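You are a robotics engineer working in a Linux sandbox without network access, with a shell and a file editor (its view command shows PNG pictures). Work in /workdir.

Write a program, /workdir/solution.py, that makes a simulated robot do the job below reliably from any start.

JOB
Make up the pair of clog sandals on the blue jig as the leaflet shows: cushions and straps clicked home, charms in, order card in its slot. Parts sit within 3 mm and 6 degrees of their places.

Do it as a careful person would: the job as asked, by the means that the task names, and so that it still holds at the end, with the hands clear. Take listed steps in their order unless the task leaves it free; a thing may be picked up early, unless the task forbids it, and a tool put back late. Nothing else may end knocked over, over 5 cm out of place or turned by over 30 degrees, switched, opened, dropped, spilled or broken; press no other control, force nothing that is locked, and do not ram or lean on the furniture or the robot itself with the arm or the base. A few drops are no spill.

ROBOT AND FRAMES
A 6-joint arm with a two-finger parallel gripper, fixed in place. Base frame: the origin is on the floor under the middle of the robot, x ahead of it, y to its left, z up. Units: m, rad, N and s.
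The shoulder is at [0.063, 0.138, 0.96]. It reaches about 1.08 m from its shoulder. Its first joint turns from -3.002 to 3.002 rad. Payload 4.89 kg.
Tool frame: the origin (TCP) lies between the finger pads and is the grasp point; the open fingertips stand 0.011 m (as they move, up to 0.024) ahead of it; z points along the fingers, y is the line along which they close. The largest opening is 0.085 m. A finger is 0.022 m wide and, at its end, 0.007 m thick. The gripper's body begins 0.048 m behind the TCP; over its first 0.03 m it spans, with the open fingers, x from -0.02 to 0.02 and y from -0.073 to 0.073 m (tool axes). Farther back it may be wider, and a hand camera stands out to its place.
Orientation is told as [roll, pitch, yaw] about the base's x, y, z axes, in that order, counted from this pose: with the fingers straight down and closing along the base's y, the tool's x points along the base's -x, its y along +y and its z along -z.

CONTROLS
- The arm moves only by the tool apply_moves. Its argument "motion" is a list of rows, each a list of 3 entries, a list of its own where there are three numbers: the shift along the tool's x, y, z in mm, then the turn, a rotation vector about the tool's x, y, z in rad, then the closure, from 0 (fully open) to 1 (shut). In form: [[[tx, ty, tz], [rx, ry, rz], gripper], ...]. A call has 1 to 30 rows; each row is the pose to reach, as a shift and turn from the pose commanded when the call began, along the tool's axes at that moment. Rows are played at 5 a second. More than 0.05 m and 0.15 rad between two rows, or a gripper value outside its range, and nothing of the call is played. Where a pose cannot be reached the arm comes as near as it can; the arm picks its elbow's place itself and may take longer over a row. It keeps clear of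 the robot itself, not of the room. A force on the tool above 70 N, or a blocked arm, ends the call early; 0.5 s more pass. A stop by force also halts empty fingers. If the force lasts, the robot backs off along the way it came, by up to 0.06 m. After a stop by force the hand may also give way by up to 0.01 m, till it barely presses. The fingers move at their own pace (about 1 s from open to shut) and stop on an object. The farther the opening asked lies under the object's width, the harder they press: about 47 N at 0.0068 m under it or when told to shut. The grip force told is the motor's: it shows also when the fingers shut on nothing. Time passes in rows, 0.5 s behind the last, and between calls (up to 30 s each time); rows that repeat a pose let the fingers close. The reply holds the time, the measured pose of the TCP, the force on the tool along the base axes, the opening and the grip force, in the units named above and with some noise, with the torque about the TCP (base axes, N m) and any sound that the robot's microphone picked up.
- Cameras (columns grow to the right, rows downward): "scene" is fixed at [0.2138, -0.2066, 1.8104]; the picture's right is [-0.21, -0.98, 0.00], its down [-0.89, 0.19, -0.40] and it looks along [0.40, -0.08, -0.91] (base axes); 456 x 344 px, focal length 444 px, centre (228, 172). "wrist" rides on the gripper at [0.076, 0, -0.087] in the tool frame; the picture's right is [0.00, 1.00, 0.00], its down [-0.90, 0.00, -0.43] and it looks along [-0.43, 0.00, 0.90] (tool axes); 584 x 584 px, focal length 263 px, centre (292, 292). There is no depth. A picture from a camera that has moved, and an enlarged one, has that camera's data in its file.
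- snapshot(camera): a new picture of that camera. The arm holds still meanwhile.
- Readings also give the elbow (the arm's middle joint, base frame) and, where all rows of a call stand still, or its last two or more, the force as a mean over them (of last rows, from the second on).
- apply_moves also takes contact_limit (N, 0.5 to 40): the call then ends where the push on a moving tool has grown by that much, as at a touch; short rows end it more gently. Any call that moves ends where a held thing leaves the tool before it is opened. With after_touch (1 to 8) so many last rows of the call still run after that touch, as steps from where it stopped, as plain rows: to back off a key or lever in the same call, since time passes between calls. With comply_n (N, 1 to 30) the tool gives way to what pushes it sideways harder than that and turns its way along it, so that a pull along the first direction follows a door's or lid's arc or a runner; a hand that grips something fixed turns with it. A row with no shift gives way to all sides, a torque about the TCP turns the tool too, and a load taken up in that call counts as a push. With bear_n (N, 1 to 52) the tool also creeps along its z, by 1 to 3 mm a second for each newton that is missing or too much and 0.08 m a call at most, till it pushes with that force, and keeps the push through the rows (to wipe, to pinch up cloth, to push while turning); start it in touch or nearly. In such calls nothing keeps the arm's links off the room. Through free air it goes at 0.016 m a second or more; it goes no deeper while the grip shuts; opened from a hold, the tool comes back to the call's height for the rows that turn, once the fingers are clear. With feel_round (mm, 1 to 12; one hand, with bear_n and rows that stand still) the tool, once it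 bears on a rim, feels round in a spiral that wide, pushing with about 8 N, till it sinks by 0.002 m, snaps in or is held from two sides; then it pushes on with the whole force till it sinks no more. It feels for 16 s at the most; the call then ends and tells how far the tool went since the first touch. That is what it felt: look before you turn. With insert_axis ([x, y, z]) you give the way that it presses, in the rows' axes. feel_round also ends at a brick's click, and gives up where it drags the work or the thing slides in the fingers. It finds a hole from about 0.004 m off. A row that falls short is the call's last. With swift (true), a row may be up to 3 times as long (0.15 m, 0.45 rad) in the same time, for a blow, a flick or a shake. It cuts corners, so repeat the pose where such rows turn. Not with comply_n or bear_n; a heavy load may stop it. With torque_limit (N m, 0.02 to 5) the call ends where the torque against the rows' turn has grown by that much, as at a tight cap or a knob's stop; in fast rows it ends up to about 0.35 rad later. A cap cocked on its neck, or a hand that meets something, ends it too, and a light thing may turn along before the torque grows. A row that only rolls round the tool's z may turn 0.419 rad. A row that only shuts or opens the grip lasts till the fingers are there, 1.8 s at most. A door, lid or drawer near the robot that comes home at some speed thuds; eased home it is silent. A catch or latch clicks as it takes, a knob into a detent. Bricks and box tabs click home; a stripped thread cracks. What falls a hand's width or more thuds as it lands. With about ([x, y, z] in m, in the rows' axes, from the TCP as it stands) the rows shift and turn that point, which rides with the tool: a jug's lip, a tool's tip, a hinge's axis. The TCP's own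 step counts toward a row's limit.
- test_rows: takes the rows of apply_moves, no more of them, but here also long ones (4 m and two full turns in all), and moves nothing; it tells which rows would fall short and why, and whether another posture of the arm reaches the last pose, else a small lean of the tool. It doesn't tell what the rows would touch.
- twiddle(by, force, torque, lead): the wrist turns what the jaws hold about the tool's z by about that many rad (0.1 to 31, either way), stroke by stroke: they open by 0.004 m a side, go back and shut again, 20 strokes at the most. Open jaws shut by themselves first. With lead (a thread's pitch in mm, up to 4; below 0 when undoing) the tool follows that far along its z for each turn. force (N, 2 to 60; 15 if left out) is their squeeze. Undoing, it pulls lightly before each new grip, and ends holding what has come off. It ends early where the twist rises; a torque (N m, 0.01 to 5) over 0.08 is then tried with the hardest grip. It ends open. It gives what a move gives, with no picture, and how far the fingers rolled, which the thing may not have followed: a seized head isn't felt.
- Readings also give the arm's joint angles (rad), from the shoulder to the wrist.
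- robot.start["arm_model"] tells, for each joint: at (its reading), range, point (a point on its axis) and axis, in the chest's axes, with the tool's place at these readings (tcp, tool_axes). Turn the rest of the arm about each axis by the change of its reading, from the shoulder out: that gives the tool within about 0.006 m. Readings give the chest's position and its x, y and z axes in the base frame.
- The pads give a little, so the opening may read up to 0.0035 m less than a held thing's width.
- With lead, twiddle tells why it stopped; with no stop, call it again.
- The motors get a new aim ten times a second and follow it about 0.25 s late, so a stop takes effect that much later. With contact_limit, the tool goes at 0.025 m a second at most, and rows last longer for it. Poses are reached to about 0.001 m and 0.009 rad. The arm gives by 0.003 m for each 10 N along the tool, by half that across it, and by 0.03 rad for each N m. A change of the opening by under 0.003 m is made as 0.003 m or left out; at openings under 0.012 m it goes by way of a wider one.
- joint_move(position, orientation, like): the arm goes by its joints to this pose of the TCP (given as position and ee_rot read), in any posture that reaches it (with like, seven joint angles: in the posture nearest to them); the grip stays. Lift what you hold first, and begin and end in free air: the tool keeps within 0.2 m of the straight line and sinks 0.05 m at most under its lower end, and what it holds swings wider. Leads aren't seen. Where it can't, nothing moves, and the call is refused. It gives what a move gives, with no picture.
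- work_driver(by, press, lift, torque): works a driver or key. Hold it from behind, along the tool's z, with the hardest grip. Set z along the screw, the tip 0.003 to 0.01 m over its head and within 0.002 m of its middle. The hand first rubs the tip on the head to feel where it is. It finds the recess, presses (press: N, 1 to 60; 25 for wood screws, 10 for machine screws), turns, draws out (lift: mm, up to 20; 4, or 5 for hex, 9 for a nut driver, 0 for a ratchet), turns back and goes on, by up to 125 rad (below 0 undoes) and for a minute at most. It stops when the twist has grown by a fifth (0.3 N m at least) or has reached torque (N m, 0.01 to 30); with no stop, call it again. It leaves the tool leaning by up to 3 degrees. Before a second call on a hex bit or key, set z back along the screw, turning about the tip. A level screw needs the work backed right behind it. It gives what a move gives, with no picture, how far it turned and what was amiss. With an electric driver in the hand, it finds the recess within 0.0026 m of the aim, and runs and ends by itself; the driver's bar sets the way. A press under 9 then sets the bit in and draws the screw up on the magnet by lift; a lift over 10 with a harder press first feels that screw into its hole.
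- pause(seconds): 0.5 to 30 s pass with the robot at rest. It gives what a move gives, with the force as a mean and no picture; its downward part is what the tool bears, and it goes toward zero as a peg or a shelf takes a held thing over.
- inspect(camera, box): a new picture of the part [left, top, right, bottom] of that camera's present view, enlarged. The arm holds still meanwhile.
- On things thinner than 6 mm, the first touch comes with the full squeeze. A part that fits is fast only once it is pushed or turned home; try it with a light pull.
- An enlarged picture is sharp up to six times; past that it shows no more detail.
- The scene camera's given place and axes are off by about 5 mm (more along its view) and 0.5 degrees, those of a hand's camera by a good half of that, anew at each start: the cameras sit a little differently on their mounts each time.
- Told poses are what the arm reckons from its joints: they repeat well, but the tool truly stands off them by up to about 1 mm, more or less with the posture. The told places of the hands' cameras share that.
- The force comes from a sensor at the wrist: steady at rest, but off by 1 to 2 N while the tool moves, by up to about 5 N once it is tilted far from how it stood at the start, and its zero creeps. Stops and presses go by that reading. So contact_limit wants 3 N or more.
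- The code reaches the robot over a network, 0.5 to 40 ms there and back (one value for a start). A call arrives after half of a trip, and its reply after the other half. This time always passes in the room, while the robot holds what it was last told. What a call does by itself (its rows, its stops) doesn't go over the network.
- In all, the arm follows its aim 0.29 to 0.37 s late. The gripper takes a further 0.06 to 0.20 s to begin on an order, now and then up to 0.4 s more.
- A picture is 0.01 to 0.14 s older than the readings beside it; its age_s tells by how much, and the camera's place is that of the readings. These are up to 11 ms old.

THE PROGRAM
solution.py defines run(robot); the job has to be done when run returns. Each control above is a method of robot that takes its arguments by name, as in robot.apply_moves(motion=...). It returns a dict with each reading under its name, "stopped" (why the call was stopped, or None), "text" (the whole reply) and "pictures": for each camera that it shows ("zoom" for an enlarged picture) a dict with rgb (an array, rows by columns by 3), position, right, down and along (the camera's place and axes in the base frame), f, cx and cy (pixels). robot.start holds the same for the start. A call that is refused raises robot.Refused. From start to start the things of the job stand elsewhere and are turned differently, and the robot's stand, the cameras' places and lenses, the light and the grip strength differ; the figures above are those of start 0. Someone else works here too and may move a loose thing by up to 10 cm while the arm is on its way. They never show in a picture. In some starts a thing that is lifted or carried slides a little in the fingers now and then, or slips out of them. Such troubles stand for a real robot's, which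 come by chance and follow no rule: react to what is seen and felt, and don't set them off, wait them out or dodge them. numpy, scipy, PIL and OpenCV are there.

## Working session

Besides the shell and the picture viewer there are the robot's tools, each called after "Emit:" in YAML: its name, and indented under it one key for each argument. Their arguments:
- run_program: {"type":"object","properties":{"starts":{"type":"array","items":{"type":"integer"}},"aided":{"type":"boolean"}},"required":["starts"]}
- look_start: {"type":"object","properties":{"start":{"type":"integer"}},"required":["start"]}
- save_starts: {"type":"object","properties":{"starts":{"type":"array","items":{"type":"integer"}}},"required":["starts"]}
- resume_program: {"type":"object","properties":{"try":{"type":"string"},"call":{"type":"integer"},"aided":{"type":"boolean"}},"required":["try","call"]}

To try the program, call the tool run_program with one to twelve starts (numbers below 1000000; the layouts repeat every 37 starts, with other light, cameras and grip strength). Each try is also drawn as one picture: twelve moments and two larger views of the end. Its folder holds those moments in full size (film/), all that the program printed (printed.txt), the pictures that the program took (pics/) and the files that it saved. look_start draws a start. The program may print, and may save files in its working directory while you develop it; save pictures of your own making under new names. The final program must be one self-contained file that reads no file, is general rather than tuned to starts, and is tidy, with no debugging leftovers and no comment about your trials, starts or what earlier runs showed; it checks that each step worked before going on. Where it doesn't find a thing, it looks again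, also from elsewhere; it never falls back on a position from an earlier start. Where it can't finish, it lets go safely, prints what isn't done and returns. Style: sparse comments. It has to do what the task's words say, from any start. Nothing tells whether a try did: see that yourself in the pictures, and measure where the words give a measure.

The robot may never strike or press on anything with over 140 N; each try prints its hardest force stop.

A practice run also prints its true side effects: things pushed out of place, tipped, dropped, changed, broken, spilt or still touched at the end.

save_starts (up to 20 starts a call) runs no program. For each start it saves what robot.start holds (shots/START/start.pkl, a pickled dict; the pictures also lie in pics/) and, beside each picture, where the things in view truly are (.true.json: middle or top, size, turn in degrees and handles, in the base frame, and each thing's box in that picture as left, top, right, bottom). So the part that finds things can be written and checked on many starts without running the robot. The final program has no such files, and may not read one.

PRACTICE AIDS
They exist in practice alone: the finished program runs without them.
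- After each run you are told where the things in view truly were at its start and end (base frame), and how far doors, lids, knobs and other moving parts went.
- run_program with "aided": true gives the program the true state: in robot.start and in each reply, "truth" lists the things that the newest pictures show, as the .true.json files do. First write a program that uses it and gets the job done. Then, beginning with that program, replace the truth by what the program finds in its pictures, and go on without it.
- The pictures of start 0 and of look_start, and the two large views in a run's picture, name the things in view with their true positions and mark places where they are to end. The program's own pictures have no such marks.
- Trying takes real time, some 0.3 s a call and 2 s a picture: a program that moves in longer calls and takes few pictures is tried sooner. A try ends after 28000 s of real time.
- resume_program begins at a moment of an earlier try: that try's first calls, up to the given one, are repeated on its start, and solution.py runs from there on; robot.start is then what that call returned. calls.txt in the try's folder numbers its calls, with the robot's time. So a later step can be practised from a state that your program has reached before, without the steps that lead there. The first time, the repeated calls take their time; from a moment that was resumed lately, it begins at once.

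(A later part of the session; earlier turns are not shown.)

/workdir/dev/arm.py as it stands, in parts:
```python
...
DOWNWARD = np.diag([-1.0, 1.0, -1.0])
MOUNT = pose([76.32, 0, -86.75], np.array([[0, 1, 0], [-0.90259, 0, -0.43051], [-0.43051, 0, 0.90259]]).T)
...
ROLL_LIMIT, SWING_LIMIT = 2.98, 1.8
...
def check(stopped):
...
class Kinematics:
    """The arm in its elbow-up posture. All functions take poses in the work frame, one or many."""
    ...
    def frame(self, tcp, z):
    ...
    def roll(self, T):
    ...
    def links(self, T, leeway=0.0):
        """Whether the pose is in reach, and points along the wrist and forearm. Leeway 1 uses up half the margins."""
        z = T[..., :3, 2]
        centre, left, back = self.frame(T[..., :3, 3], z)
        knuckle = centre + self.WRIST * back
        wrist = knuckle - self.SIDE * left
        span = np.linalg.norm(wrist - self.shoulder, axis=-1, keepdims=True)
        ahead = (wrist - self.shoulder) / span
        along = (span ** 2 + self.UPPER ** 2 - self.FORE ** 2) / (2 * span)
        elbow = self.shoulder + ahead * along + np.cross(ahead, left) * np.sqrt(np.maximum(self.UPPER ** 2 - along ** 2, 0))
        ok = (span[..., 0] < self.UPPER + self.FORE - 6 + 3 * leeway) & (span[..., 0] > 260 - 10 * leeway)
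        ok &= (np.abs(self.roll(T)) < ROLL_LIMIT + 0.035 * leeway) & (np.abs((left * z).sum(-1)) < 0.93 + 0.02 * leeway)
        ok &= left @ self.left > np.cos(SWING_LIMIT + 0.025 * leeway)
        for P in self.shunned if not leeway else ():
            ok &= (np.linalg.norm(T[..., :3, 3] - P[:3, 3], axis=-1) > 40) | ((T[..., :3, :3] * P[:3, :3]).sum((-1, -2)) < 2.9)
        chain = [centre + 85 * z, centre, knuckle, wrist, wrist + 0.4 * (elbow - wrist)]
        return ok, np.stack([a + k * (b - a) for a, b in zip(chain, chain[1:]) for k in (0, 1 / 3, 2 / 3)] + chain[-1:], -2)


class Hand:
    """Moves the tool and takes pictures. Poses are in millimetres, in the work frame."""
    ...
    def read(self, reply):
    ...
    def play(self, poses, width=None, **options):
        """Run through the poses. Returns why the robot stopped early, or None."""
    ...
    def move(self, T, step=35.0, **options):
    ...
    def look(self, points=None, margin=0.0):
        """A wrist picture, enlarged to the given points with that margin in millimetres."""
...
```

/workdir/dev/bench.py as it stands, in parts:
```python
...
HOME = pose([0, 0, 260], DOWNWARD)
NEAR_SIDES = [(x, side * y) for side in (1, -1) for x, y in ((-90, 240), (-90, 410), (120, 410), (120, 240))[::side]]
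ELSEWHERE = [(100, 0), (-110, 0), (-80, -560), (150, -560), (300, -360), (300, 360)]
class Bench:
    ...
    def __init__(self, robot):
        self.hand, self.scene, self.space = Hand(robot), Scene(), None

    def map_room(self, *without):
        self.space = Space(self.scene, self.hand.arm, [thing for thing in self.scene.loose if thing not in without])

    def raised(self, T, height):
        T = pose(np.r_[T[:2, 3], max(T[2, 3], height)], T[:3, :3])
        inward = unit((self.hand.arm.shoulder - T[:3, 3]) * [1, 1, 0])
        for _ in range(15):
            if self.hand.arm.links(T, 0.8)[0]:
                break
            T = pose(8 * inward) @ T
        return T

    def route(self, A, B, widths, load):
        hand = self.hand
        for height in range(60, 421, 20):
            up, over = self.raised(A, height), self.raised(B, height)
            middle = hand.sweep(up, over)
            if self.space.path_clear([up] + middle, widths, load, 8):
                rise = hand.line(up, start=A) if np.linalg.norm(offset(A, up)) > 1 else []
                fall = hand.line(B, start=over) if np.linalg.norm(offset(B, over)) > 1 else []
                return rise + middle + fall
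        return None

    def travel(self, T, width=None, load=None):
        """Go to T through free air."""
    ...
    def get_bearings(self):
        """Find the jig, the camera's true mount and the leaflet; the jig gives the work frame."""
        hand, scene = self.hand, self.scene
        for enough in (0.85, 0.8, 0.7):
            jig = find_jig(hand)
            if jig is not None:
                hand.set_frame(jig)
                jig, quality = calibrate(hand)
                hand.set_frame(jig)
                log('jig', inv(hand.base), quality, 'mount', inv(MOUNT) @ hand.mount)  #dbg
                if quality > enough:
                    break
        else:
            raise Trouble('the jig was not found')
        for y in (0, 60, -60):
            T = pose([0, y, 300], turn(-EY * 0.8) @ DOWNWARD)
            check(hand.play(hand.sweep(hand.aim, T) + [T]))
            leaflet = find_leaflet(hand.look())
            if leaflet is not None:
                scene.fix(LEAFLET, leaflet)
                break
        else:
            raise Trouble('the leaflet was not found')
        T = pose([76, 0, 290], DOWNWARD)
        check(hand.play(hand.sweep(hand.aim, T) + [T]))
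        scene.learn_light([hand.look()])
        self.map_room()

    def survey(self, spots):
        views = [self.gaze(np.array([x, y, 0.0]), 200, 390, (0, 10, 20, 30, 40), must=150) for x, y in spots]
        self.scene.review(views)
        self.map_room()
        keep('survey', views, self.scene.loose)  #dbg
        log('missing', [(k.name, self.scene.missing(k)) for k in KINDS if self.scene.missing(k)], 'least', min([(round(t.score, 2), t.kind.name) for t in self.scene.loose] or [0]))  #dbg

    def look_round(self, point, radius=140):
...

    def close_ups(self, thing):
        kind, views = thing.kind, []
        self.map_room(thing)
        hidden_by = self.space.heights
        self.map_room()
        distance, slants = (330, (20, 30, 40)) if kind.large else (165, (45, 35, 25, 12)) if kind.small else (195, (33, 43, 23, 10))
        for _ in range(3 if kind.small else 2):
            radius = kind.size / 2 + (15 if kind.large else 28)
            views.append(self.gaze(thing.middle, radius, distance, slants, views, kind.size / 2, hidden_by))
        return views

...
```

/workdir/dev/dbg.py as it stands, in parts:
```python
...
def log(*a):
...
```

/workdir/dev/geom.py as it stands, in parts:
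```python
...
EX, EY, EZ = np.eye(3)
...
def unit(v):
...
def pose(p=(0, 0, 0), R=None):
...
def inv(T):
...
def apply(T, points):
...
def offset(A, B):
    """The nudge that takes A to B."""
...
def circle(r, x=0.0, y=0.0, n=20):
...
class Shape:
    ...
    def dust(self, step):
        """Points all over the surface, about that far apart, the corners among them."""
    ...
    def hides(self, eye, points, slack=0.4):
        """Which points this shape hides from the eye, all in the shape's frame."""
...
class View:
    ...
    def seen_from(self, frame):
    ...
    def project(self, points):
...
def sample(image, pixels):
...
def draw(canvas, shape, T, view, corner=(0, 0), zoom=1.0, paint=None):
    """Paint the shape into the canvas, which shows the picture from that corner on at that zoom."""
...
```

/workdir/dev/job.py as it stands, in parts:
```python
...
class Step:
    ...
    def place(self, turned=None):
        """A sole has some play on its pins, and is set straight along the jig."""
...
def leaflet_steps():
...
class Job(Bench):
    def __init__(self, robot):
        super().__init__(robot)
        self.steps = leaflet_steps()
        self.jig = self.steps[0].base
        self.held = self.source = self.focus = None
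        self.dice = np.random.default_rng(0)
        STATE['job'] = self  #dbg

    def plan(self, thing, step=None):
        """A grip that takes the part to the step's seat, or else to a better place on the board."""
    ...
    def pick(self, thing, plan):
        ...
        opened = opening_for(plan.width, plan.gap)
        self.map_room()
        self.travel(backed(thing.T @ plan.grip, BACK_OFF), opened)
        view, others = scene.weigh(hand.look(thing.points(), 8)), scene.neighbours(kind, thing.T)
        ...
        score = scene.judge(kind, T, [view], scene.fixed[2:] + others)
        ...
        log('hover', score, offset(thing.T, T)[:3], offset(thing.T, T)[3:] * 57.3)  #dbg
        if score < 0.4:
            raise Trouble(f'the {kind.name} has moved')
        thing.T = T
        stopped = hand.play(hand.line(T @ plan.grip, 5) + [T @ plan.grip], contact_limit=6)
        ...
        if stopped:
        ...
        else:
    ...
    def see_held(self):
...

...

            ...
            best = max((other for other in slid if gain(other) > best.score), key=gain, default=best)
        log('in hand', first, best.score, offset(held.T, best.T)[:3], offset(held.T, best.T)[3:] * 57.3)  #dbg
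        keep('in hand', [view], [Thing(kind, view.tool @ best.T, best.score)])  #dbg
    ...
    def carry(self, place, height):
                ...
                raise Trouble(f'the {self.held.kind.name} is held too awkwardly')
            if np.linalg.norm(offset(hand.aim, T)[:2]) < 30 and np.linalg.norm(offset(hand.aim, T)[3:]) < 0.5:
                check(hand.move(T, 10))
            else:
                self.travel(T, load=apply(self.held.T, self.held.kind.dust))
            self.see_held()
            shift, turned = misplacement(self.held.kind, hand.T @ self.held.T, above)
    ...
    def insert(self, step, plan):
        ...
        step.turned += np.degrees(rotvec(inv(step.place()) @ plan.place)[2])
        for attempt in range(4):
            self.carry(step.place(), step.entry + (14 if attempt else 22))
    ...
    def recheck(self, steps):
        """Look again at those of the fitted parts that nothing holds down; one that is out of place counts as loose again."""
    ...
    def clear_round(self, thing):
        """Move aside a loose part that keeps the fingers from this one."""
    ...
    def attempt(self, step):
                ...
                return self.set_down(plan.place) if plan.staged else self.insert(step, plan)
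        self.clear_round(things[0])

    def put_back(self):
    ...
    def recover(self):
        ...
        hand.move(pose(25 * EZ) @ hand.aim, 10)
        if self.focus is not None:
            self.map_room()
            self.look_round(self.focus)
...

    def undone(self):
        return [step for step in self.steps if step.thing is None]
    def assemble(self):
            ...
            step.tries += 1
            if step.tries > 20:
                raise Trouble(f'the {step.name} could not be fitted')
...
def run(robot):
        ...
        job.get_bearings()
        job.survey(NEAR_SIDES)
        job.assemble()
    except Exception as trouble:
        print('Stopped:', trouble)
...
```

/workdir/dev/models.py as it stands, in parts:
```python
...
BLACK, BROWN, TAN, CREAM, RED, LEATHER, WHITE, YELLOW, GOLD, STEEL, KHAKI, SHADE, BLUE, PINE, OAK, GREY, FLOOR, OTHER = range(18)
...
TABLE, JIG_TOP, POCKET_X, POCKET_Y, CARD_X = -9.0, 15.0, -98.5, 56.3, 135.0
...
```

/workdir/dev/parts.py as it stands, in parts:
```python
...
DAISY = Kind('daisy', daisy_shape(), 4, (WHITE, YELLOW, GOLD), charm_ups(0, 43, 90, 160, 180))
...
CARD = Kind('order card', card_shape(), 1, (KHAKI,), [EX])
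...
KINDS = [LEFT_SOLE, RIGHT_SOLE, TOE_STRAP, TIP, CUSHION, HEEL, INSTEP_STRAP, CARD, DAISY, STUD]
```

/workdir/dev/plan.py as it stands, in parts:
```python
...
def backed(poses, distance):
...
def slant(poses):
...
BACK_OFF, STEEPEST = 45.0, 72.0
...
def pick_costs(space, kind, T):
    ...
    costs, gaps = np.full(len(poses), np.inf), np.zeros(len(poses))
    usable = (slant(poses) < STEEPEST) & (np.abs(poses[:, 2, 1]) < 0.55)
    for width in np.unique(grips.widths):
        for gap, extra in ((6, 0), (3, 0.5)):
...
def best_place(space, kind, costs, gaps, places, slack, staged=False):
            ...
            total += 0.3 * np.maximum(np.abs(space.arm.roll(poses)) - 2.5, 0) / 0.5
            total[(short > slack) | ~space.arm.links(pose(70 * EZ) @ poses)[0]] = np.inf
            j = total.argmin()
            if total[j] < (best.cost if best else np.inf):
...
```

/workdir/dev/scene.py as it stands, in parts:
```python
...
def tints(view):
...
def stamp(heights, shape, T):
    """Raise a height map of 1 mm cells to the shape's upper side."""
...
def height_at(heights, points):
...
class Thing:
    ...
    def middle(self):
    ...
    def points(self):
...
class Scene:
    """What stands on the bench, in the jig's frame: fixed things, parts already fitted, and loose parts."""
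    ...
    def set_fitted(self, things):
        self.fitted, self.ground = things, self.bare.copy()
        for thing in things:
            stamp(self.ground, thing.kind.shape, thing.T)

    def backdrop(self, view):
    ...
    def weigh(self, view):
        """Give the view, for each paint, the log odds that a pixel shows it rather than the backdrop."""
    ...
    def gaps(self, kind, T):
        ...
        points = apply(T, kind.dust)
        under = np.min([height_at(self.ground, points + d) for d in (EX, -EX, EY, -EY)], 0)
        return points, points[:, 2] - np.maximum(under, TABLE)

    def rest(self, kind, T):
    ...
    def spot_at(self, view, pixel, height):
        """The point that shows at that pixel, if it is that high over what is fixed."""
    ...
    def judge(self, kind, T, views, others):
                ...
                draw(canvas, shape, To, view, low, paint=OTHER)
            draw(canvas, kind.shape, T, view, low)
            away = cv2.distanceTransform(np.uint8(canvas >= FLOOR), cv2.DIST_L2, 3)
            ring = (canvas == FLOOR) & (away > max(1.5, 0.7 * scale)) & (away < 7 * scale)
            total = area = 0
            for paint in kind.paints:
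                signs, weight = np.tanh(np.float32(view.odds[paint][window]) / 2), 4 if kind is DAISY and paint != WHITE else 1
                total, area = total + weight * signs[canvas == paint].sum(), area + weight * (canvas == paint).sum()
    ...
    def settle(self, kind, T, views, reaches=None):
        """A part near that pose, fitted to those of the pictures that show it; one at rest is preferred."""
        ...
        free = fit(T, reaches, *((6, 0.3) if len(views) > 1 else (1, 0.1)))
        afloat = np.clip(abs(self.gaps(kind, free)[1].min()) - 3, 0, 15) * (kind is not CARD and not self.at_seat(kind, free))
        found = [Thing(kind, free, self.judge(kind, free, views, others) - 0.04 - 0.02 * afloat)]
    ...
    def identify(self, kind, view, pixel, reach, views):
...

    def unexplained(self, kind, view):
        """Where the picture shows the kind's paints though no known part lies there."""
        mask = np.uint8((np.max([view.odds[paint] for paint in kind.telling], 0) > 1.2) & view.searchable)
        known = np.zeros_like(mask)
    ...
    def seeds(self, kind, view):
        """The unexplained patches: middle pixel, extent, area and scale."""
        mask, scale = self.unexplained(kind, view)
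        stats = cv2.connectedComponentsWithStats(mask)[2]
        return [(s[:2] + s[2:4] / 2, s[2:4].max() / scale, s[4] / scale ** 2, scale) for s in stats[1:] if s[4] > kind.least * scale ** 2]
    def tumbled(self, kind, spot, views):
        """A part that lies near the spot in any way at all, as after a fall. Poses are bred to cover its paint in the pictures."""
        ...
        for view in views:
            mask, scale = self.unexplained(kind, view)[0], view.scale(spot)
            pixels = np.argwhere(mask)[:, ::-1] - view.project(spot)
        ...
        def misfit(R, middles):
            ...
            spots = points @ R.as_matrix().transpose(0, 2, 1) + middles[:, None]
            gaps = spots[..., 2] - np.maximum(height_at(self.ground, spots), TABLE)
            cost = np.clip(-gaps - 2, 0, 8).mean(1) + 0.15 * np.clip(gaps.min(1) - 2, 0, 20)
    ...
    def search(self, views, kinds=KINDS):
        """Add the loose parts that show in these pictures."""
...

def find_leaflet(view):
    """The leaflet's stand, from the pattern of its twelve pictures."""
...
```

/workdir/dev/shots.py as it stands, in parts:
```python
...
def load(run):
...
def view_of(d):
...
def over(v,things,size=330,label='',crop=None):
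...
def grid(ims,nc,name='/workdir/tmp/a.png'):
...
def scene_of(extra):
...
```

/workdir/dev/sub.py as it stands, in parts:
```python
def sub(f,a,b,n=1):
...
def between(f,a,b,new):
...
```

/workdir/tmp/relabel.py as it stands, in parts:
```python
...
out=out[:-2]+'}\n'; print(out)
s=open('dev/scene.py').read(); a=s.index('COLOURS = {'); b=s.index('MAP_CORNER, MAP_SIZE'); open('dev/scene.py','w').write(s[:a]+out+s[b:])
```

```bash
cd /workdir && cat > tmp/d3.py <<'E'
import sys,re,glob; sys.path.insert(0,'/workdir/dev')
from shots import *
arm=Kinematics.__new__(Kinematics); arm.shoulder=np.array([60,0,960.]); arm.left=EY; arm.shunned=[]
P=[];bad=[];names=[]
for f in glob.glob('/workdir/runs/0[12]*_start*/text.txt'):
    for l in open(f):
        m=re.search(r'position: (\[.*?\]) \| ee_rot: (\[.*?\])',l)
        if m and 'apply_moves' in l:
            P.append(pose(np.array(eval(m[1]))*1000,Rotation.from_euler('xyz',eval(m[2])).as_matrix()@DOWNWARD)); bad.append("meet the robot" in l); names.append(f.split('/')[3]+' '+l.split()[0])
P=np.array(P); bad=np.array(bad)
ok,L=arm.links(P)
wrist=L[:,9]; fore=unit(L[:,12]-wrist); knuckle=L[:,6]; centre=L[:,3]
def seg(p):
    d=p-wrist; t=np.clip((d*fore).sum(1),0,392); return np.linalg.norm(d-t[:,None]*fore,axis=1)
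cam=P[:,:3,3]+P[:,:3,:3]@[85,0,-105]; fl=P[:,:3,3]+P[:,:3,:3]@[0,0,-150]
rho=lambda p: np.hypot(p[:,0],p[:,1])
F=np.c_[seg(cam),seg(fl),seg(centre),rho(L.reshape(-1,3)).reshape(len(P),-1).min(1),rho(cam),rho(P[:,:3,3]),slant(P)]
print('cam-fore fl-fore centre-fore rho_links rho_cam rho_tcp slant')
for i in np.nonzero(bad)[0]:
    if '024_start76' not in names[i] or i%10==0: print(names[i],F[i].round(),L[i,[3,6,9]].round().astype(int).tolist())
print(len(P)); print(np.percentile(F[~bad],[0,0.02,0.1,0.5,2],axis=0).round())
E
OMP_NUM_THREADS=1 python3 tmp/d3.py
```

```text
cam-fore fl-fore centre-fore rho_links rho_cam rho_tcp slant
014_start6 c59 [283. 199. 167. 187. 474. 430.   9.] [[35, -432, 1100], [71, -340, 1109], [-54, -291, 1109]]
014_start6 c61 [283. 199. 167. 186. 474. 430.   9.] [[35, -433, 1104], [71, -340, 1113], [-53, -291, 1113]]
014_start6 c64 [285. 194. 167. 140. 481. 428.   3.] [[73, -416, 1254], [102, -320, 1254], [-26, -281, 1254]]
014_start6 c69 [285. 194. 167. 138. 481. 429.   3.] [[73, -416, 1268], [103, -320, 1267], [-26, -281, 1267]]
014_start6 c74 [285. 195. 167. 138. 481. 428.   3.] [[71, -416, 1267], [101, -320, 1268], [-27, -280, 1268]]
014_start6 c79 [285. 194. 167. 138. 481. 427.   3.] [[72, -416, 1266], [101, -320, 1266], [-27, -281, 1266]]
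014_start6 c81 [285. 194. 167. 137. 481. 428.   3.] [[72, -416, 1275], [102, -320, 1275], [-26, -281, 1275]]
014_start6 c84 [285. 194. 167. 138. 480. 427.   3.] [[72, -415, 1257], [102, -319, 1257], [-26, -280, 1257]]
014_start6 c86 [285. 194. 167. 137. 480. 427.   3.] [[72, -415, 1264], [102, -319, 1264], [-27, -280, 1264]]
014_start6 c89 [285. 195. 167. 140. 481. 428.   3.] [[71, -416, 1256], [101, -321, 1256], [-27, -281, 1256]]
014_start6 c91 [285. 194. 167. 138. 481. 428.   3.] [[72, -416, 1269], [102, -321, 1269], [-26, -281, 1269]]
014_start6 c94 [285. 194. 167. 138. 480. 428.   3.] [[73, -415, 1260], [102, -319, 1260], [-26, -280, 1260]]
014_start6 c99 [285. 194. 167. 139. 481. 428.   3.] [[72, -416, 1267], [101, -321, 1267], [-27, -281, 1267]]
014_start6 c104 [285. 194. 167. 138. 481. 428.   3.] [[72, -416, 1267], [101, -321, 1268], [-27, -281, 1268]]
014_start6 c106 [285. 194. 167. 138. 481. 428.   3.] [[71, -417, 1275], [101, -321, 1275], [-27, -281, 1275]]
014_start6 c109 [285. 194. 167. 140. 481. 428.   3.] [[71, -417, 1257], [101, -321, 1257], [-27, -282, 1257]]
014_start6 c111 [285. 194. 167. 138. 481. 428.   3.] [[71, -417, 1271], [101, -321, 1272], [-27, -281, 1272]]
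014_start6 c114 [285. 194. 167. 138. 481. 428.   3.] [[75, -415, 1261], [104, -319, 1261], [-25, -280, 1261]]
018_start44 c253 [121. 125. 167. 629. 880. 881.  57.] [[862, 130, 979], [763, 131, 966], [762, -3, 966]]
022_start51 c367 [106. 122. 167. 551. 755. 790.  62.] [[735, 209, 963], [639, 199, 936], [654, 65, 936]]
014_start5 c191 [259. 189. 167. 346. 594. 596.   1.] [[-6, -595, 1100], [27, -500, 1099], [-100, -456, 1099]]
014_start5 c193 [259. 189. 167. 345. 594. 596.   1.] [[-5, -595, 1106], [27, -501, 1104], [-99, -457, 1104]]
014_start5 c196 [263. 193. 167. 324. 597. 597.   2.] [[-17, -600, 1256], [17, -506, 1259], [-109, -460, 1259]]
014_start5 c201 [263. 193. 167. 322. 597. 598.   2.] [[-20, -599, 1269], [15, -505, 1271], [-111, -459, 1271]]
014_start5 c206 [262. 193. 167. 322. 597. 597.   2.] [[-18, -600, 1268], [16, -506, 1270], [-110, -459, 1270]]
014_start5 c211 [263. 193. 167. 322. 597. 597.   2.] [[-20, -600, 1269], [15, -506, 1271], [-111, -459, 1271]]
014_start5 c216 [263. 193. 167. 323. 597. 597.   3.] [[-20, -600, 1268], [15, -507, 1271], [-111, -460, 1271]]
014_start5 c221 [263. 193. 167. 322. 597. 597.   2.] [[-21, -599, 1269], [14, -505, 1271], [-112, -458, 1271]]
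014_start5 c226 [263. 193. 167. 323. 597. 597.   2.] [[-18, -600, 1268], [16, -507, 1271], [-109, -460, 1271]]
014_start5 c231 [263. 193. 167. 323. 597. 597.   2.] [[-21, -600, 1268], [14, -506, 1271], [-112, -459, 1271]]
014_start5 c236 [263. 193. 167. 322. 597. 597.   2.] [[-21, -599, 1269], [14, -506, 1271], [-112, -459, 1271]]
014_start5 c241 [263. 193. 167. 321. 596. 597.   2.] [[-21, -598, 1268], [14, -504, 1270], [-111, -457, 1270]]
014_start5 c246 [263. 193. 167. 322. 597. 597.   2.] [[-19, -600, 1268], [16, -506, 1271], [-110, -460, 1271]]
021_start18 c553 [125. 125. 167. 331. 492. 503.  59.] [[437, -248, 973], [376, -173, 947], [272, -258, 947]]
014_start1 c56 [290. 203. 167. 176. 473. 419.  13.] [[58, -418, 1094], [90, -324, 1107], [-37, -281, 1107]]
014_start1 c58 [290. 203. 167. 176. 473. 419.  13.] [[58, -418, 1094], [91, -324, 1107], [-36, -281, 1107]]
014_start1 c61 [290. 198. 167. 109. 464. 407.   6.] [[89, -383, 1263], [117, -287, 1263], [-12, -250, 1263]]
014_start1 c66 [289. 197. 167. 110. 465. 407.   6.] [[91, -384, 1264], [118, -287, 1264], [-11, -251, 1264]]
014_start1 c71 [289. 197. 167. 111. 465. 407.   6.] [[90, -385, 1264], [117, -289, 1264], [-12, -252, 1264]]
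014_start1 c76 [289. 197. 167. 109. 464. 407.   6.] [[91, -383, 1264], [119, -286, 1264], [-10, -250, 1264]]
014_start1 c81 [289. 197. 167. 111. 465. 407.   6.] [[91, -385, 1263], [118, -288, 1263], [-11, -252, 1263]]
014_start1 c86 [289. 197. 167. 110. 465. 408.   6.] [[91, -384, 1264], [118, -288, 1264], [-11, -251, 1264]]
014_start1 c91 [289. 197. 167. 111. 465. 407.   6.] [[91, -385, 1264], [118, -289, 1265], [-11, -253, 1265]]
014_start1 c96 [289. 198. 167. 110. 465. 408.   6.] [[89, -384, 1264], [117, -288, 1264], [-12, -251, 1264]]
014_start1 c101 [289. 197. 167. 109. 464. 407.   6.] [[91, -383, 1264], [118, -287, 1264], [-11, -250, 1264]]
014_start1 c106 [290. 198. 167. 111. 465. 408.   6.] [[89, -386, 1264], [116, -290, 1265], [-12, -253, 1265]]
014_start1 c111 [290. 198. 167. 109. 464. 407.   6.] [[89, -383, 1263], [117, -287, 1263], [-12, -250, 1263]]
021_start44 c274 [115. 124. 167. 625. 865. 880.  59.] [[855, 123, 973], [757, 124, 954], [755, -10, 954]]
024_start48 c448 [110. 124. 167. 613. 847. 857.  59.] [[852, -34, 970], [755, -13, 959], [727, -144, 959]]
021_start41 c1 [163. 191. 167. 238. 442. 522.   0.] [[-32, -521, 1332], [10, -430, 1332], [-112, -374, 1332]]
024_start49 c520 [116. 125. 167. 563. 782. 767.  58.] [[600, -515, 897], [541, -434, 899], [432, -513, 899]]
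024_start49 c664 [117. 124. 167. 383. 563. 568.  59.] [[379, -440, 970], [342, -348, 954], [218, -397, 954]]
014_start4 c70 [291. 205. 167. 195. 485. 430.  17.] [[15, -440, 1088], [54, -349, 1106], [-69, -296, 1106]]
014_start4 c72 [291. 205. 167. 196. 485. 430.  16.] [[15, -440, 1088], [54, -349, 1106], [-69, -296, 1106]]
014_start4 c75 [288. 197. 167. 134. 482. 427.   5.] [[77, -411, 1265], [106, -315, 1266], [-23, -276, 1266]]
014_start4 c80 [288. 196. 167. 134. 482. 427.   5.] [[77, -411, 1265], [106, -315, 1265], [-22, -277, 1265]]
014_start4 c82 [288. 196. 167. 132. 482. 427.   5.] [[77, -411, 1286], [105, -315, 1287], [-23, -276, 1287]]
014_start4 c85 [288. 196. 167. 134. 482. 427.   5.] [[78, -411, 1264], [106, -315, 1264], [-22, -277, 1264]]
014_start4 c90 [288. 197. 167. 133. 482. 427.   5.] [[78, -410, 1266], [106, -314, 1266], [-22, -276, 1266]]
014_start4 c95 [288. 197. 167. 133. 482. 427.   5.] [[78, -410, 1265], [106, -314, 1265], [-22, -276, 1265]]
014_start4 c100 [288. 196. 167. 134. 482. 427.   5.] [[77, -411, 1265], [106, -315, 1265], [-22, -277, 1265]]
014_start4 c105 [288. 197. 167. 132. 481. 426.   5.] [[76, -409, 1265], [105, -313, 1265], [-23, -274, 1265]]
014_start4 c107 [288. 196. 167. 132. 481. 426.   5.] [[77, -409, 1271], [106, -313, 1271], [-23, -275, 1271]]
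014_start4 c110 [288. 196. 167. 134. 482. 427.   5.] [[76, -410, 1256], [105, -314, 1256], [-23, -276, 1256]]
014_start4 c112 [288. 196. 167. 133. 482. 427.   5.] [[77, -410, 1266], [106, -314, 1266], [-23, -276, 1266]]
014_start4 c115 [288. 197. 167. 133. 481. 426.   5.] [[76, -409, 1258], [105, -313, 1258], [-23, -274, 1258]]
014_start4 c117 [288. 196. 167. 133. 481. 426.   5.] [[77, -409, 1259], [106, -313, 1259], [-23, -275, 1259]]
014_start4 c120 [288. 196. 167. 134. 482. 426.   5.] [[77, -410, 1254], [106, -314, 1254], [-23, -275, 1254]]
014_start4 c125 [288. 197. 167. 133. 482. 427.   5.] [[77, -409, 1265], [106, -314, 1266], [-23, -275, 1266]]
018_start17 c303 [106. 123. 167. 453. 631. 631.  60.] [[340, -562, 907], [315, -465, 905], [185, -498, 905]]
018_start12 c318 [115. 124. 167. 563. 782. 767.  58.] [[605, -510, 899], [545, -430, 901], [438, -509, 901]]
018_start14 c354 [279. 217. 136. 204. 472. 536.  67.] [[181, -257, 955], [184, -205, 870], [50, -198, 870]]
018_start14 c366 [238. 216. 136. 205. 408. 537.  67.] [[182, -257, 953], [185, -205, 868], [51, -198, 868]]
024_start76 c871 [277. 235. 167. 181. 409. 471.  53.] [[80, -383, 1001], [108, -294, 1037], [-20, -254, 1037]]
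024_start76 c891 [277. 235. 167. 181. 409. 471.  53.] [[80, -383, 1001], [108, -294, 1037], [-20, -254, 1037]]
26592
[[ 55. 105. 137.  67. 318. 361.   0.]
 [ 58. 117. 137.  88. 321. 371.   0.]
 [ 77. 123. 142. 109. 338. 396.   0.]
 [ 95. 133. 157. 158. 357. 408.   0.]
 [138. 148. 167. 199. 375. 439.   0.]]
```

```bash
cd /workdir && cat >> tmp/d3.py <<'E'
print('----')
t=((fl-wrist)*fore).sum(1)
i=np.nonzero(F[:,1]<133)[0]
seen=set()
for k in i[np.argsort(F[i,1])]:
    key=(names[k].split()[0],round(F[k,1]/4),bad[k])
    if key in seen: continue
    seen.add(key); print(names[k],'BAD' if bad[k] else '',F[k,[0,1,6]].round(),'t',t[k].round(),'lz',(arm.frame(P[k,:3,3],P[k,:3,2])[1]@P[k,:3,2]).round(2))
E
OMP_NUM_THREADS=1 python3 tmp/d3.py | sed -n '/----/,$p' | head -60
```

```text
----
017_start2 c580  [ 89. 105.  68.] t 71.0 lz -0.83
017_start2 c582  [ 95. 108.  68.] t 76.0 lz -0.77
017_start2 c584  [102. 110.  68.] t 72.0 lz -0.77
018_start0 c545  [105. 117.  67.] t -94.0 lz -0.92
018_start0 c541  [ 92. 119.  64.] t -85.0 lz -0.9
024_start54 c805  [ 95. 122.  61.] t -79.0 lz -0.87
022_start51 c369  [106. 122.  62.] t -89.0 lz -0.87
022_start51 c367 BAD [106. 122.  62.] t -86.0 lz -0.87
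016_start1 c349  [ 99. 122.  60.] t -96.0 lz -0.87
024_start54 c802  [ 97. 122.  61.] t -83.0 lz -0.87
017_start1 c244  [ 99. 122.  60.] t -94.0 lz -0.87
018_start17 c301  [100. 123.  60.] t -94.0 lz -0.87
018_start17 c303 BAD [106. 123.  60.] t -88.0 lz -0.87
018_start18 c548  [108. 123.  60.] t -57.0 lz -0.87
021_start15 c591  [102. 123.  60.] t -61.0 lz -0.86
024_start48 c448 BAD [110. 124.  59.] t -106.0 lz -0.86
024_start48 c450  [110. 124.  59.] t -107.0 lz -0.86
018_start12 c319  [115. 124.  58.] t -105.0 lz -0.85
018_start12 c318 BAD [115. 124.  58.] t -105.0 lz -0.85
021_start44 c274 BAD [115. 124.  59.] t -105.0 lz -0.85
021_start44 c276  [115. 124.  59.] t -106.0 lz -0.85
024_start49 c664 BAD [117. 124.  59.] t -77.0 lz -0.85
024_start49 c666  [117. 125.  58.] t -82.0 lz -0.85
021_start18 c581  [162. 125.  68.] t -1.0 lz -0.85
021_start18 c553 BAD [125. 125.  59.] t -52.0 lz -0.84
018_start44 c255  [121. 125.  58.] t -110.0 lz -0.84
018_start44 c253 BAD [121. 125.  57.] t -109.0 lz -0.84
018_start14 c439  [126. 126.  56.] t -112.0 lz -0.83
024_start48 c719  [ 64. 127.  59.] t -104.0 lz -0.82
024_start54 c530  [151. 128.  56.] t -90.0 lz -0.81
022_start54 c785  [151. 129.  56.] t -90.0 lz -0.8
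023_start78 c140  [ 55. 129.  61.] t -113.0 lz -0.8
018_start17 c384  [151. 130.  55.] t -91.0 lz -0.8
018_start17 c387  [157. 130.  56.] t -85.0 lz -0.79
024_start54 c883  [202. 130.  53.] t -106.0 lz -0.79
024_start53 c79  [143. 130.  70.] t 55.0 lz -0.67
022_start54 c788  [157. 130.  55.] t -86.0 lz -0.79
022_start51 c380  [186. 131.  52.] t -100.0 lz -0.78
018_start14 c261  [181. 131.  53.] t -91.0 lz -0.78
022_start56 c356  [185. 131.  52.] t -82.0 lz -0.78
024_start49 c426  [132. 131.  52.] t -58.0 lz -0.78
```

```bash
cd /workdir/dev && cat sub.py && cat > e1.py <<'E'
from sub import *
sub('scene.py','''def find_leaflet(view):''','''def slid_card(T, view):
    """A held card shows edge-on, as a yellow band from its lower corner to where its top enters the pads.
    The ends of the band tell how it has slid from T; all in the tool's frame."""
    side, eye = np.sign(T[0, 1]), view.T[:3, 3]
    corner, entry = apply(T, [(0, 25 * side, 0), (0, (11 - T[0, 3]) * side, 45)])
    line = corner + np.linspace(-0.25, 1.25, 301)[:, None] * (entry - corner)
    yellow = sample(tints(view)[2], view.project(line[:, None] + [-0.4 * EY, 0.4 * EY])).min(1)
    gain = np.cumsum(np.clip(yellow - np.median(yellow[80:170]) + 0.17, -0.1, 0.1))
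    first, last = gain[:125].argmin(), 125 + gain[125:].argmax()
    low, high = line[first] - eye, line[last] - eye
    dz = eye[2] + (entry - eye)[0] * high[2] / high[0] - entry[2]
    dx = eye[0] + (corner[2] + dz - eye[2]) * low[0] / low[2] - corner[0]
    return pose([dx * (first > 0), 0, dz]) @ T if last < len(line) - 1 else T


def find_leaflet(view):''')
E
python3 e1.py && rm e1.py && cd .. && cat > tmp/cardq.py <<'E'
import sys,glob; sys.path.insert(0,'/workdir/dev')
from shots import *
for d in sorted(glob.glob('/workdir/runs/0[12][0-9]_start*')):
    run=d.split('/')[-1]
    if int(run[:3])<17: continue
    try: e,S=load(run)
    except Exception as x: continue
    for n,(name,data,things) in S.items():
        if name=='in hand' and things[0][0] is CARD:
            v=view_of(data[0]); T=inv(v.tool)@things[0][1]; l=v.seen_from(v.tool)
            P=slid_card(T,l)
            L=open(d+'/log.txt').read().split('shot %d in'%n)[1].split('in hand')[0]
            low=[x.split('lowered')[1].split(' short')[0] for x in L.split('\n') if 'lowered' in x]
            print(run,n,(P-T)[[0,2],3].round(1),'x',T[0,3].round(1),low[-1:] )
E
OMP_NUM_THREADS=1 python3 tmp/cardq.py
```

```text
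def sub(f,a,b,n=1):
    f='/workdir/dev/'+f; s=open(f).read(); assert a in s,(f,a); open(f,'w').write(s.replace(a,b) if n==0 else s.replace(a,b,n))
def between(f,a,b,new):
    f='/workdir/dev/'+f; s=open(f).read(); i=s.index(a); j=s.index(b,i+1) if b else len(s); open(f,'w').write(s[:i]+new+s[j:])
017_start1 111 [ 1.2 -2.2] x -0.0 [' [0.1 -0.1 -1.4]']
017_start11 109 [ 0.2 -1. ] x 0.6 [' [0.9 -0.4 -1.5]']
017_start2 127 [ 0.7 -1. ] x -0.2 [' [0.0 0.4 -1.4]']
017_start3 116 [ 1.7 -4.6] x 0.6 [' [0.2 0.1 -1.2]']
017_start4 141 [ 0.4 -0.6] x 0.1 [' [-0.2 -0.2 -1.3]']
017_start5 110 [  5.4 -13. ] x -0.5 [' [-0.7 -0.1 -1.4]']
017_start6 122 [ 0.6 -1.9] x -0.2 [' [0.2 -0.1 -1.4]']
017_start8 114 [ 1.  -1.9] x -0.5 [' [-0.0 0.4 -1.6]']
017_start9 101 [  5.  -14.6] x -0.0 [' [0.6 -0.2 -0.8]']
018_start0 124 [0. 0.] x -1.0 [' [0.2 0.3 -1.6]']
018_start12 118 [ 1.  -2.2] x -0.5 [' [0.3 0.2 -1.3]']
018_start13 102 [ 0.9 -1.3] x -0.1 [' [0.2 -0.0 -1.5]']
018_start14 123 [ 1.4 -4.8] x -0.4 [' [0.5 -0.3 -1.7]']
018_start17 115 [ 2.1 -5.5] x 0.6 [' [0.2 -0.5 8.0]']
018_start17 117 [ 1.6 -3.3] x 0.9 [' [0.2 -0.2 -3.4]']
018_start18 120 [ 2.8 -7.1] x -0.4 [' [0.2 0.1 11.3]']
018_start18 122 [ 0.7 -2.2] x -0.4 [' [3.3 -0.0 -0.8]']
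018_start18 131 [ 0.5 -1.6] x 0.5 [' [0.2 -0.1 11.5]']
018_start18 133 [ 0.2 -1. ] x 0.4 [' [4.1 -0.1 -0.7]']
018_start18 142 [ 3.3 -9.2] x -0.8 [' [0.4 0.1 11.0]']
018_start18 144 [ 0.5 -1.6] x -0.9 [' [4.6 -0.6 -1.1]']
018_start18 153 [ 3.3 -8.9] x -0.2 [' [-0.1 0.2 10.7]']
018_start18 155 [ 2.3 -5.9] x -0.3 [' [3.6 -0.2 -1.3]']
018_start19 108 [ 0.2 -0.9] x -0.8 [' [-0.1 -0.2 -1.0]']
018_start42 105 [0. 0.] x 0.3 [' [0.2 -0.1 -1.4]']
021_start10 157 [ 2.5 -6.8] x -0.4 [' [0.2 0.0 -1.5]']
021_start14 161 [ 0.  -1.3] x 0.2 [' [-0.1 -0.2 -0.6]']
021_start15 184 [ 1.9 -5.2] x 0.9 [' [0.1 -0.3 -2.3]']
021_start16 164 [  5.2 -13.8] x -0.8 [' [-0.4 -0.2 -1.7]']
021_start18 167 [ 3.1 -7.2] x -0.1 [' [0.0 -0.2 -1.3]']
021_start38 170 [ 1.4 -3.2] x 0.3 [' [0.1 -0.2 -0.9]']
021_start39 181 [ 1.  -1.9] x -0.5 [' [-0.2 -0.1 -1.6]']
021_start40 142 [  5.1 -13.7] x -0.2 [' [0.2 0.3 -1.3]']
021_start40 164 [  6.4 -13.1] x 0.2 [' [-0.2 -0.1 11.8]']
021_start40 166 [  7.  -13.7] x 0.2 [' [0.1 -0.3 1.0]']
021_start41 152 [0. 0.] x 0.8 [' [-0.0 0.2 -1.9]']
021_start43 153 [ 3.4 -8.7] x -0.4 [' [-0.1 0.3 -1.5]']
021_start44 179 [ 0.9 -1.6] x -0.6 [' [-0.2 0.1 -2.0]']
022_start46 214 [ 0.6 -3.2] x -0.2 [' [-0.0 -0.0 -0.7]']
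022_start54 278 [0. 0.] x 0.5 [' [-0.1 0.3 -2.0]']
022_start56 224 [ 1.8 -5.3] x -0.1 [' [-0.0 -0.4 -0.4]']
024_start47 198 [0. 0.] x -0.8 [' [0.4 0.5 -0.2]']
024_start48 264 [  4.  -11.6] x -0.6 [' [-0.1 0.2 1.3]']
024_start49 251 [0. 0.] x 0.1 [' [0.5 0.0 10.2]']
024_start49 253 [0. 0.] x 0.2 []
024_start49 255 [  7.4 -11.9] x 0.3 []
024_start49 257 [0.4 6.1] x 0.4 []
024_start49 259 [ 0.  -1.3] x 0.4 []
024_start54 275 [  7.8 -14.8] x 0.7 [' [0.2 0.0 10.3]']
024_start54 277 [ 4.2 -6.5] x 0.8 [' [-1.1 -1.0 -1.3]']
```

```bash
cd /workdir/dev && cat > e1.py <<'E'
from sub import *
sub('scene.py','''    yellow = sample(tints(view)[2], view.project(line[:, None] + [-0.4 * EY, 0.4 * EY])).min(1)
    gain = np.cumsum(np.clip(yellow - np.median(yellow[80:170]) + 0.17, -0.1, 0.1))
''','''    yellow = sample(view.tone[..., 1] - view.tone[..., 2], view.project(line[:, None] + [-0.4 * EY, 0.4 * EY])).min(1)
    gain = np.cumsum(np.sign(yellow - 0.35 * np.median(yellow[80:170])))
''')
E
python3 e1.py && rm e1.py && cd .. && OMP_NUM_THREADS=1 python3 tmp/cardq.py
```

```text
017_start1 111 [ 0.2 -0. ] x -0.0 [' [0.1 -0.1 -1.4]']
017_start11 109 [-0.  0.] x 0.6 [' [0.9 -0.4 -1.5]']
017_start2 127 [-0.1  0.3] x -0.2 [' [0.0 0.4 -1.4]']
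017_start3 116 [-0.1  0.3] x 0.6 [' [0.2 0.1 -1.2]']
017_start4 141 [-0.3  0.3] x 0.1 [' [-0.2 -0.2 -1.3]']
017_start5 110 [-0.1  0.3] x -0.5 [' [-0.7 -0.1 -1.4]']
017_start6 122 [ 0.4 -0.6] x -0.2 [' [0.2 -0.1 -1.4]']
017_start8 114 [ 0. -0.] x -0.5 [' [-0.0 0.4 -1.6]']
017_start9 101 [-0.7  0.7] x -0.0 [' [0.6 -0.2 -0.8]']
018_start0 124 [ 0.2 -0.6] x -1.0 [' [0.2 0.3 -1.6]']
018_start12 118 [ 0.2 -0.6] x -0.5 [' [0.3 0.2 -1.3]']
018_start13 102 [0. 0.] x -0.1 [' [0.2 -0.0 -1.5]']
018_start14 123 [-0.  -0.3] x -0.4 [' [0.5 -0.3 -1.7]']
018_start17 115 [ 1.1 -2. ] x 0.6 [' [0.2 -0.5 8.0]']
018_start17 117 [ 0.7 -1.6] x 0.9 [' [0.2 -0.2 -3.4]']
018_start18 120 [-0.2  0.6] x -0.4 [' [0.2 0.1 11.3]']
018_start18 122 [ 0.1 -0.3] x -0.4 [' [3.3 -0.0 -0.8]']
018_start18 131 [-0.2  0.6] x 0.5 [' [0.2 -0.1 11.5]']
018_start18 133 [-0.1  0.3] x 0.4 [' [4.1 -0.1 -0.7]']
018_start18 142 [-0.2  0. ] x -0.8 [' [0.4 0.1 11.0]']
018_start18 144 [ 0.1 -0.3] x -0.9 [' [4.6 -0.6 -1.1]']
018_start18 153 [ 0.2 -0.6] x -0.2 [' [-0.1 0.2 10.7]']
018_start18 155 [ 0.2 -0.6] x -0.3 [' [3.6 -0.2 -1.3]']
018_start19 108 [-0.2  0.6] x -0.8 [' [-0.1 -0.2 -1.0]']
018_start42 105 [ 0.1 -0.3] x 0.3 [' [0.2 -0.1 -1.4]']
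021_start10 157 [ 0.1 -0.3] x -0.4 [' [0.2 0.0 -1.5]']
021_start14 161 [-0.6  0.3] x 0.2 [' [-0.1 -0.2 -0.6]']
021_start15 184 [ 0.8 -1.6] x 0.9 [' [0.1 -0.3 -2.3]']
021_start16 164 [ 0. -0.] x -0.8 [' [-0.4 -0.2 -1.7]']
021_start18 167 [-0.1  0.3] x -0.1 [' [0.0 -0.2 -1.3]']
021_start38 170 [-0. -0.] x 0.3 [' [0.1 -0.2 -0.9]']
021_start39 181 [ 0.2 -0.6] x -0.5 [' [-0.2 -0.1 -1.6]']
021_start40 142 [ 0.1 -0.3] x -0.2 [' [0.2 0.3 -1.3]']
021_start40 164 [1.2 1. ] x 0.2 [' [-0.2 -0.1 11.8]']
021_start40 166 [1.2 1. ] x 0.2 [' [0.1 -0.3 1.0]']
021_start41 152 [0.2 0. ] x 0.8 [' [-0.0 0.2 -1.9]']
021_start43 153 [ 0.1 -0.3] x -0.4 [' [-0.1 0.3 -1.5]']
021_start44 179 [ 0.4 -0.6] x -0.6 [' [-0.2 0.1 -2.0]']
022_start46 214 [-0.6 -1. ] x -0.2 [' [-0.0 -0.0 -0.7]']
022_start54 278 [ 1.  -0.9] x 0.5 [' [-0.1 0.3 -2.0]']
022_start56 224 [-0.2 -0.3] x -0.1 [' [-0.0 -0.4 -0.4]']
024_start47 198 [ 0.4 -0.9] x -0.8 [' [0.4 0.5 -0.2]']
024_start48 264 [-1.2  1. ] x -0.6 [' [-0.1 0.2 1.3]']
024_start49 251 [-0.6  9.5] x 0.1 [' [0.5 0.0 10.2]']
024_start49 253 [-0.7  9.1] x 0.2 []
024_start49 255 [-0.7  8.8] x 0.3 []
024_start49 257 [-0.6  8.1] x 0.4 []
024_start49 259 [0.  8.1] x 0.4 []
024_start54 275 [ 2.6 -1.6] x 0.7 [' [0.2 0.0 10.3]']
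024_start54 277 [ 2.4 -1.9] x 0.8 [' [-1.1 -1.0 -1.3]']
```

```bash
cd /workdir/dev && cat > e1.py <<'E'
from sub import *
# card
sub('job.py','''        log('in hand', first,''','''        if kind is CARD:
            best.T = slid_card(best.T, local)
        log('in hand', first,''')
sub('job.py','for attempt in range(4):','for attempt in range(7 if kind is CARD else 4):')
# wrist fold
sub('arm.py','''        ok &= (np.abs(self.roll(T)) < ROLL_LIMIT + 0.035 * leeway) & (np.abs((left * z).sum(-1)) < 0.93 + 0.02 * leeway)
''','''        ok &= (np.abs(self.roll(T)) < ROLL_LIMIT + 0.035 * leeway) & (np.abs((left * z).sum(-1) - 0.06) < 0.875 + 0.018 * leeway)
''')
between('bench.py','    def raised(','    def route(','''    def raised(self, T, height):
        """The nearest pose in reach at that height or above."""
        T = pose(np.r_[T[:2, 3], max(T[2, 3], height)], T[:3, :3])
        ways = [unit((goal - T[:3, 3]) * [1, 1, 0]) for goal in (self.hand.arm.shoulder, HOME[:3, 3])]
        poses = np.array([pose(distance * way) @ T for distance in range(0, 121, 8) for way in ways])
        return poses[self.hand.arm.links(poses, 0.8)[0].argmax()]

''')
sub('plan.py','''            total[(short > slack) | ~space.arm.links(pose(70 * EZ) @ poses)[0]] = np.inf
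''','''            leaving = space.arm.links(pose(70 * EZ) @ poses)[0] & (space.arm.links(backed(poses, BACK_OFF))[0] | (not staged))
            total[(short > slack) | ~leaving] = np.inf
''')
sub('plan.py','''(np.abs(poses[:, 2, 1]) < 0.55)
''','''(np.abs(poses[:, 2, 1]) < 0.55) & ((poses @ MOUNT)[:, 2, 3] > T[2, 3] + 15)
''')
# gentle arrival
sub('job.py','''            if np.linalg.norm(offset(hand.aim, T)[:2]) < 30 and np.linalg.norm(offset(hand.aim, T)[3:]) < 0.5:
                check(hand.move(T, 10))
            else:
                self.travel(T, load=apply(self.held.T, self.held.kind.dust))
''','''            if np.linalg.norm(offset(hand.aim, T)[:2]) > 30 or np.linalg.norm(offset(hand.aim, T)[3:]) > 0.5:
                self.travel(self.raised(T, T[2, 3] + 30), load=apply(self.held.T, self.held.kind.dust))
            check(hand.play(hand.line(T, 5) + [T], contact_limit=10))
            hand.aim = hand.T
''')
sub('job.py','''        if score < 0.4:
''','''        if score < 0.4:
            hand.arm.shunned.append(thing.T @ plan.grip)
''')
sub('job.py','''        self.clear_round(things[0])
''','''        self.hand.arm.shunned.clear()
        self.clear_round(things[0])
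''')
sub('job.py','''            self.focus = None
            return self.survey(NEAR_SIDES + ELSEWHERE)
''','''            self.focus = None
            return self.seek()
''')
between('job.py','        if self.focus is not None:\n            self.map_room()','    def undone','''        self.map_room()
        if self.focus is not None:
            self.look_round(self.focus)
            if np.linalg.norm(spot - self.focus) > 110:
                self.look_round(spot)
            self.recheck([step for step in self.steps if step.thing and np.linalg.norm((step.thing.middle - spot)[:2]) < 80])
            self.seek(spot)

''')
sub('job.py','step.tries > 20','step.tries > 30')
sub('job.py','''        self.dice = np.random.default_rng(0)
''','')
sub('bench.py','''Hand(robot), Scene(), None
''','''Hand(robot), Scene(), None
        self.dice = np.random.default_rng(0)
''')
sub('bench.py','''    def close_ups(self''','''    def seek(self, *spots):
        """Look for what is missing: round these spots, all over the bench and closely on the jig, each time from other places."""
        def astray(points):
            return np.array(points)[..., :2] + self.dice.uniform(-25, 25, 2)

        looks = [(self.look_round, astray(spot), 75) for spot in spots] + [(self.survey, astray(ELSEWHERE)), (self.survey, astray(NEAR_SIDES))]
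        for look, *where in looks + [(self.look_round, astray([x, 0]), 90) for x in (70, -70)]:
            if any(map(self.scene.missing, KINDS)):
                look(*where)

    def close_ups(self''')
sub('job.py','''        job.survey(NEAR_SIDES)
''','''        job.survey(NEAR_SIDES)
        job.seek()
''')
# layers
sub('scene.py','''        self.fitted, self.ground = things, self.bare.copy()
        for thing in things:
            stamp(self.ground, thing.kind.shape, thing.T)
''','''        """The straps overhang the soles, and the soles the jig, so each level has its own height map."""
        self.fitted, self.soles = things, self.bare.copy()
        for thing in things:
            if thing.middle[2] < JIG_TOP + 25:
                stamp(self.soles, thing.kind.shape, thing.T)
        self.ground = self.soles.copy()
        for thing in things:
            stamp(self.ground, thing.kind.shape, thing.T)

    def under(self, points):
        """The height of what is fixed under each point, or of what it has only just sunk into."""
        heights = np.maximum(height_at(self.bare, points), TABLE)
        for level_map in (self.soles, self.ground):
            top = height_at(level_map, points)
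            heights = np.where((top > heights) & (top < points[..., 2] + 5), top, heights)
        return heights
''')
sub('scene.py','''        under = np.min([height_at(self.ground, points + d) for d in (EX, -EX, EY, -EY)], 0)
        return points, points[:, 2] - np.maximum(under, TABLE)
''','''        return points, points[:, 2] - np.min([self.under(points + d) for d in (EX, -EX, EY, -EY)], 0)
''')
sub('scene.py','np.maximum(height_at(self.ground, spots), TABLE)','self.under(spots)')
E
python3 e1.py && rm e1.py && python3 - <<'E'
import sys; sys.path.insert(0,'/workdir/dev')
from job import *
for s in leaflet_steps():
    s.thing=Thing(s.kind,s.place()); print(s.name,s.thing.middle.round(1))
E
```

```text
left heel tip [-98.4  56.3  37.5]
right heel tip [-98.4 -56.3  37.5]
left heel [-98.4  56.3  31. ]
right heel [-98.4 -56.3  31. ]
left sole [-10.4  55.2  35. ]
right sole [-10.4 -55.2  35. ]
left cushion [-98.5  56.3  59.5]
right cushion [-98.5 -56.3  59.5]
left toe strap [62.3 52.8 46.7]
right toe strap [ 62.3 -52.8  46.7]
left instep strap [14.2 59.6 51.7]
right instep strap [ 14.2 -59.6  51.7]
left daisy 1 [62.3 66.3 68.2]
left daisy 2 [62.3 39.3 68.2]
right daisy 1 [ 62.3 -39.3  68.2]
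right daisy 2 [ 62.3 -66.3  68.2]
left stud [14.2 59.6 79. ]
right stud [ 14.2 -59.6  79. ]
order card [135.   0.  39.]
```

```bash
cd /workdir/dev && cat > e1.py <<'E'
from sub import *
sub('scene.py','if thing.middle[2] < JIG_TOP + 25:','if thing.kind.large:')
sub('scene.py','- 3, 0, 15) * (kind','- 3, 0, 7 if others else 15) * (kind')
sub('scene.py','''    def unexplained(self, kind, view):
        """Where the picture shows the kind's paints though no known part lies there."""
        mask = np.uint8((np.max([view.odds[paint] for paint in kind.telling], 0)''','''    def unexplained(self, paints, view):
        """Where the picture shows these paints though no known part lies there."""
        mask = np.uint8((np.max([view.odds[paint] for paint in paints], 0)''')
sub('scene.py','mask, scale = self.unexplained(kind, view)\n','mask, scale = self.unexplained(kind.telling, view)\n')
sub('scene.py','self.unexplained(kind, view)[0]','self.unexplained(kind.paints if kind.small else kind.telling, view)[0]')
E
python3 e1.py && rm e1.py && cd .. && cat > tmp/d1.py <<'E'
import sys,time; sys.path.insert(0,'/workdir/dev')
from shots import *
def built(sc,n):
    steps=leaflet_steps()
    for s in steps[:n]: s.thing=Thing(s.kind,s.place())
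    sc.set_fitted([s.thing for s in steps[:n]])
e,S=load('024_start55'); sc=scene_of(e); built(sc,8)
views=[sc.weigh(view_of(d)) for d in S[121][1]]
k,T,s=S[121][2][0]
print(sc.settle(k,T,views).score)
e,S=load('024_start50'); sc=scene_of(e); built(sc,13)
views=[sc.weigh(view_of(d)) for d in S[185][1]]
ims=[]
for v in views:
    for pixel,extent,area,scale in sc.seeds(DAISY,v):
        t=time.time()
        th=sc.identify(DAISY,v,pixel,(abs(DAISY.size-extent)/2+4)*scale,views); print('identify',th.score,th.middle.round(1),sc.spot_at(v,pixel,20).round(1),time.time()-t)
        th=sc.tumbled(DAISY,sc.spot_at(v,pixel,10),views); print('tumbled',th.score,th.middle.round(1),th.T[2,:3].round(2),time.time()-t)
        ims+=[over(w,[(DAISY,th.T)],400,crop=(np.array([35,-8,25.]),50)) for w in views]
grid(ims,4)
E
OMP_NUM_THREADS=1 python3 tmp/d1.py
```

```text
0.7694877575222949
identify 0.4206086999941577 [55.  -5.3 26.1] [52.7  0.6 34.7] 0.7436249256134033
tumbled 0.4117204193312701 [55.2 -5.4 25.8] [0.88 0.47 0.05] 2.685445785522461
identify 0.43137187849397807 [55.  -5.4 26.1] [54.9  2.6 34.7] 0.7861123085021973
tumbled 0.4279232991597431 [55.1 -5.2 26.2] [0.8  0.59 0.03] 3.076160430908203
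```

```bash
cd /workdir/dev && cat > e1.py <<'E'
from sub import *
sub('scene.py','''            draw(canvas, kind.shape, T, view, low)
            away =''','''            draw(canvas, kind.shape, T, view, low)
            for shape, To in others:
                hidden = shape.hides(apply(inv(To), view.T[:3, 3]), apply(inv(To) @ T, kind.dust), 3)
                for x, y in np.int32(view.project(apply(T, kind.dust[hidden])) - low).tolist():
                    cv2.circle(canvas, (x, y), int(scale * kind.size / 30 + 1), OTHER, -1)
            away =''')
E
python3 e1.py && rm e1.py && cd .. && OMP_NUM_THREADS=1 python3 tmp/d1.py; cat tmp/alldet.sh
```

```text
0.7922874193406195
identify 0.53835174375108 [55.  -5.3 26.1] [52.7  0.6 34.7] 0.7260494232177734
tumbled 0.5381940394697282 [55.2 -5.4 25.8] [0.88 0.47 0.05] 3.257505416870117
identify 0.5493067183082156 [55.  -5.4 26.1] [54.9  2.6 34.7] 0.7169549465179443
tumbled 0.5428091341159859 [55.1 -5.2 26.2] [0.8  0.59 0.03] 2.585275650024414
export OMP_NUM_THREADS=1 OPENBLAS_NUM_THREADS=1; cd /workdir; (python3 tmp/det.py 0 1 2 3 4 > tmp/o1 2>&1 & python3 tmp/det.py 5 6 7 8 9 > tmp/o2 2>&1; wait); cat tmp/o1 tmp/o2
```

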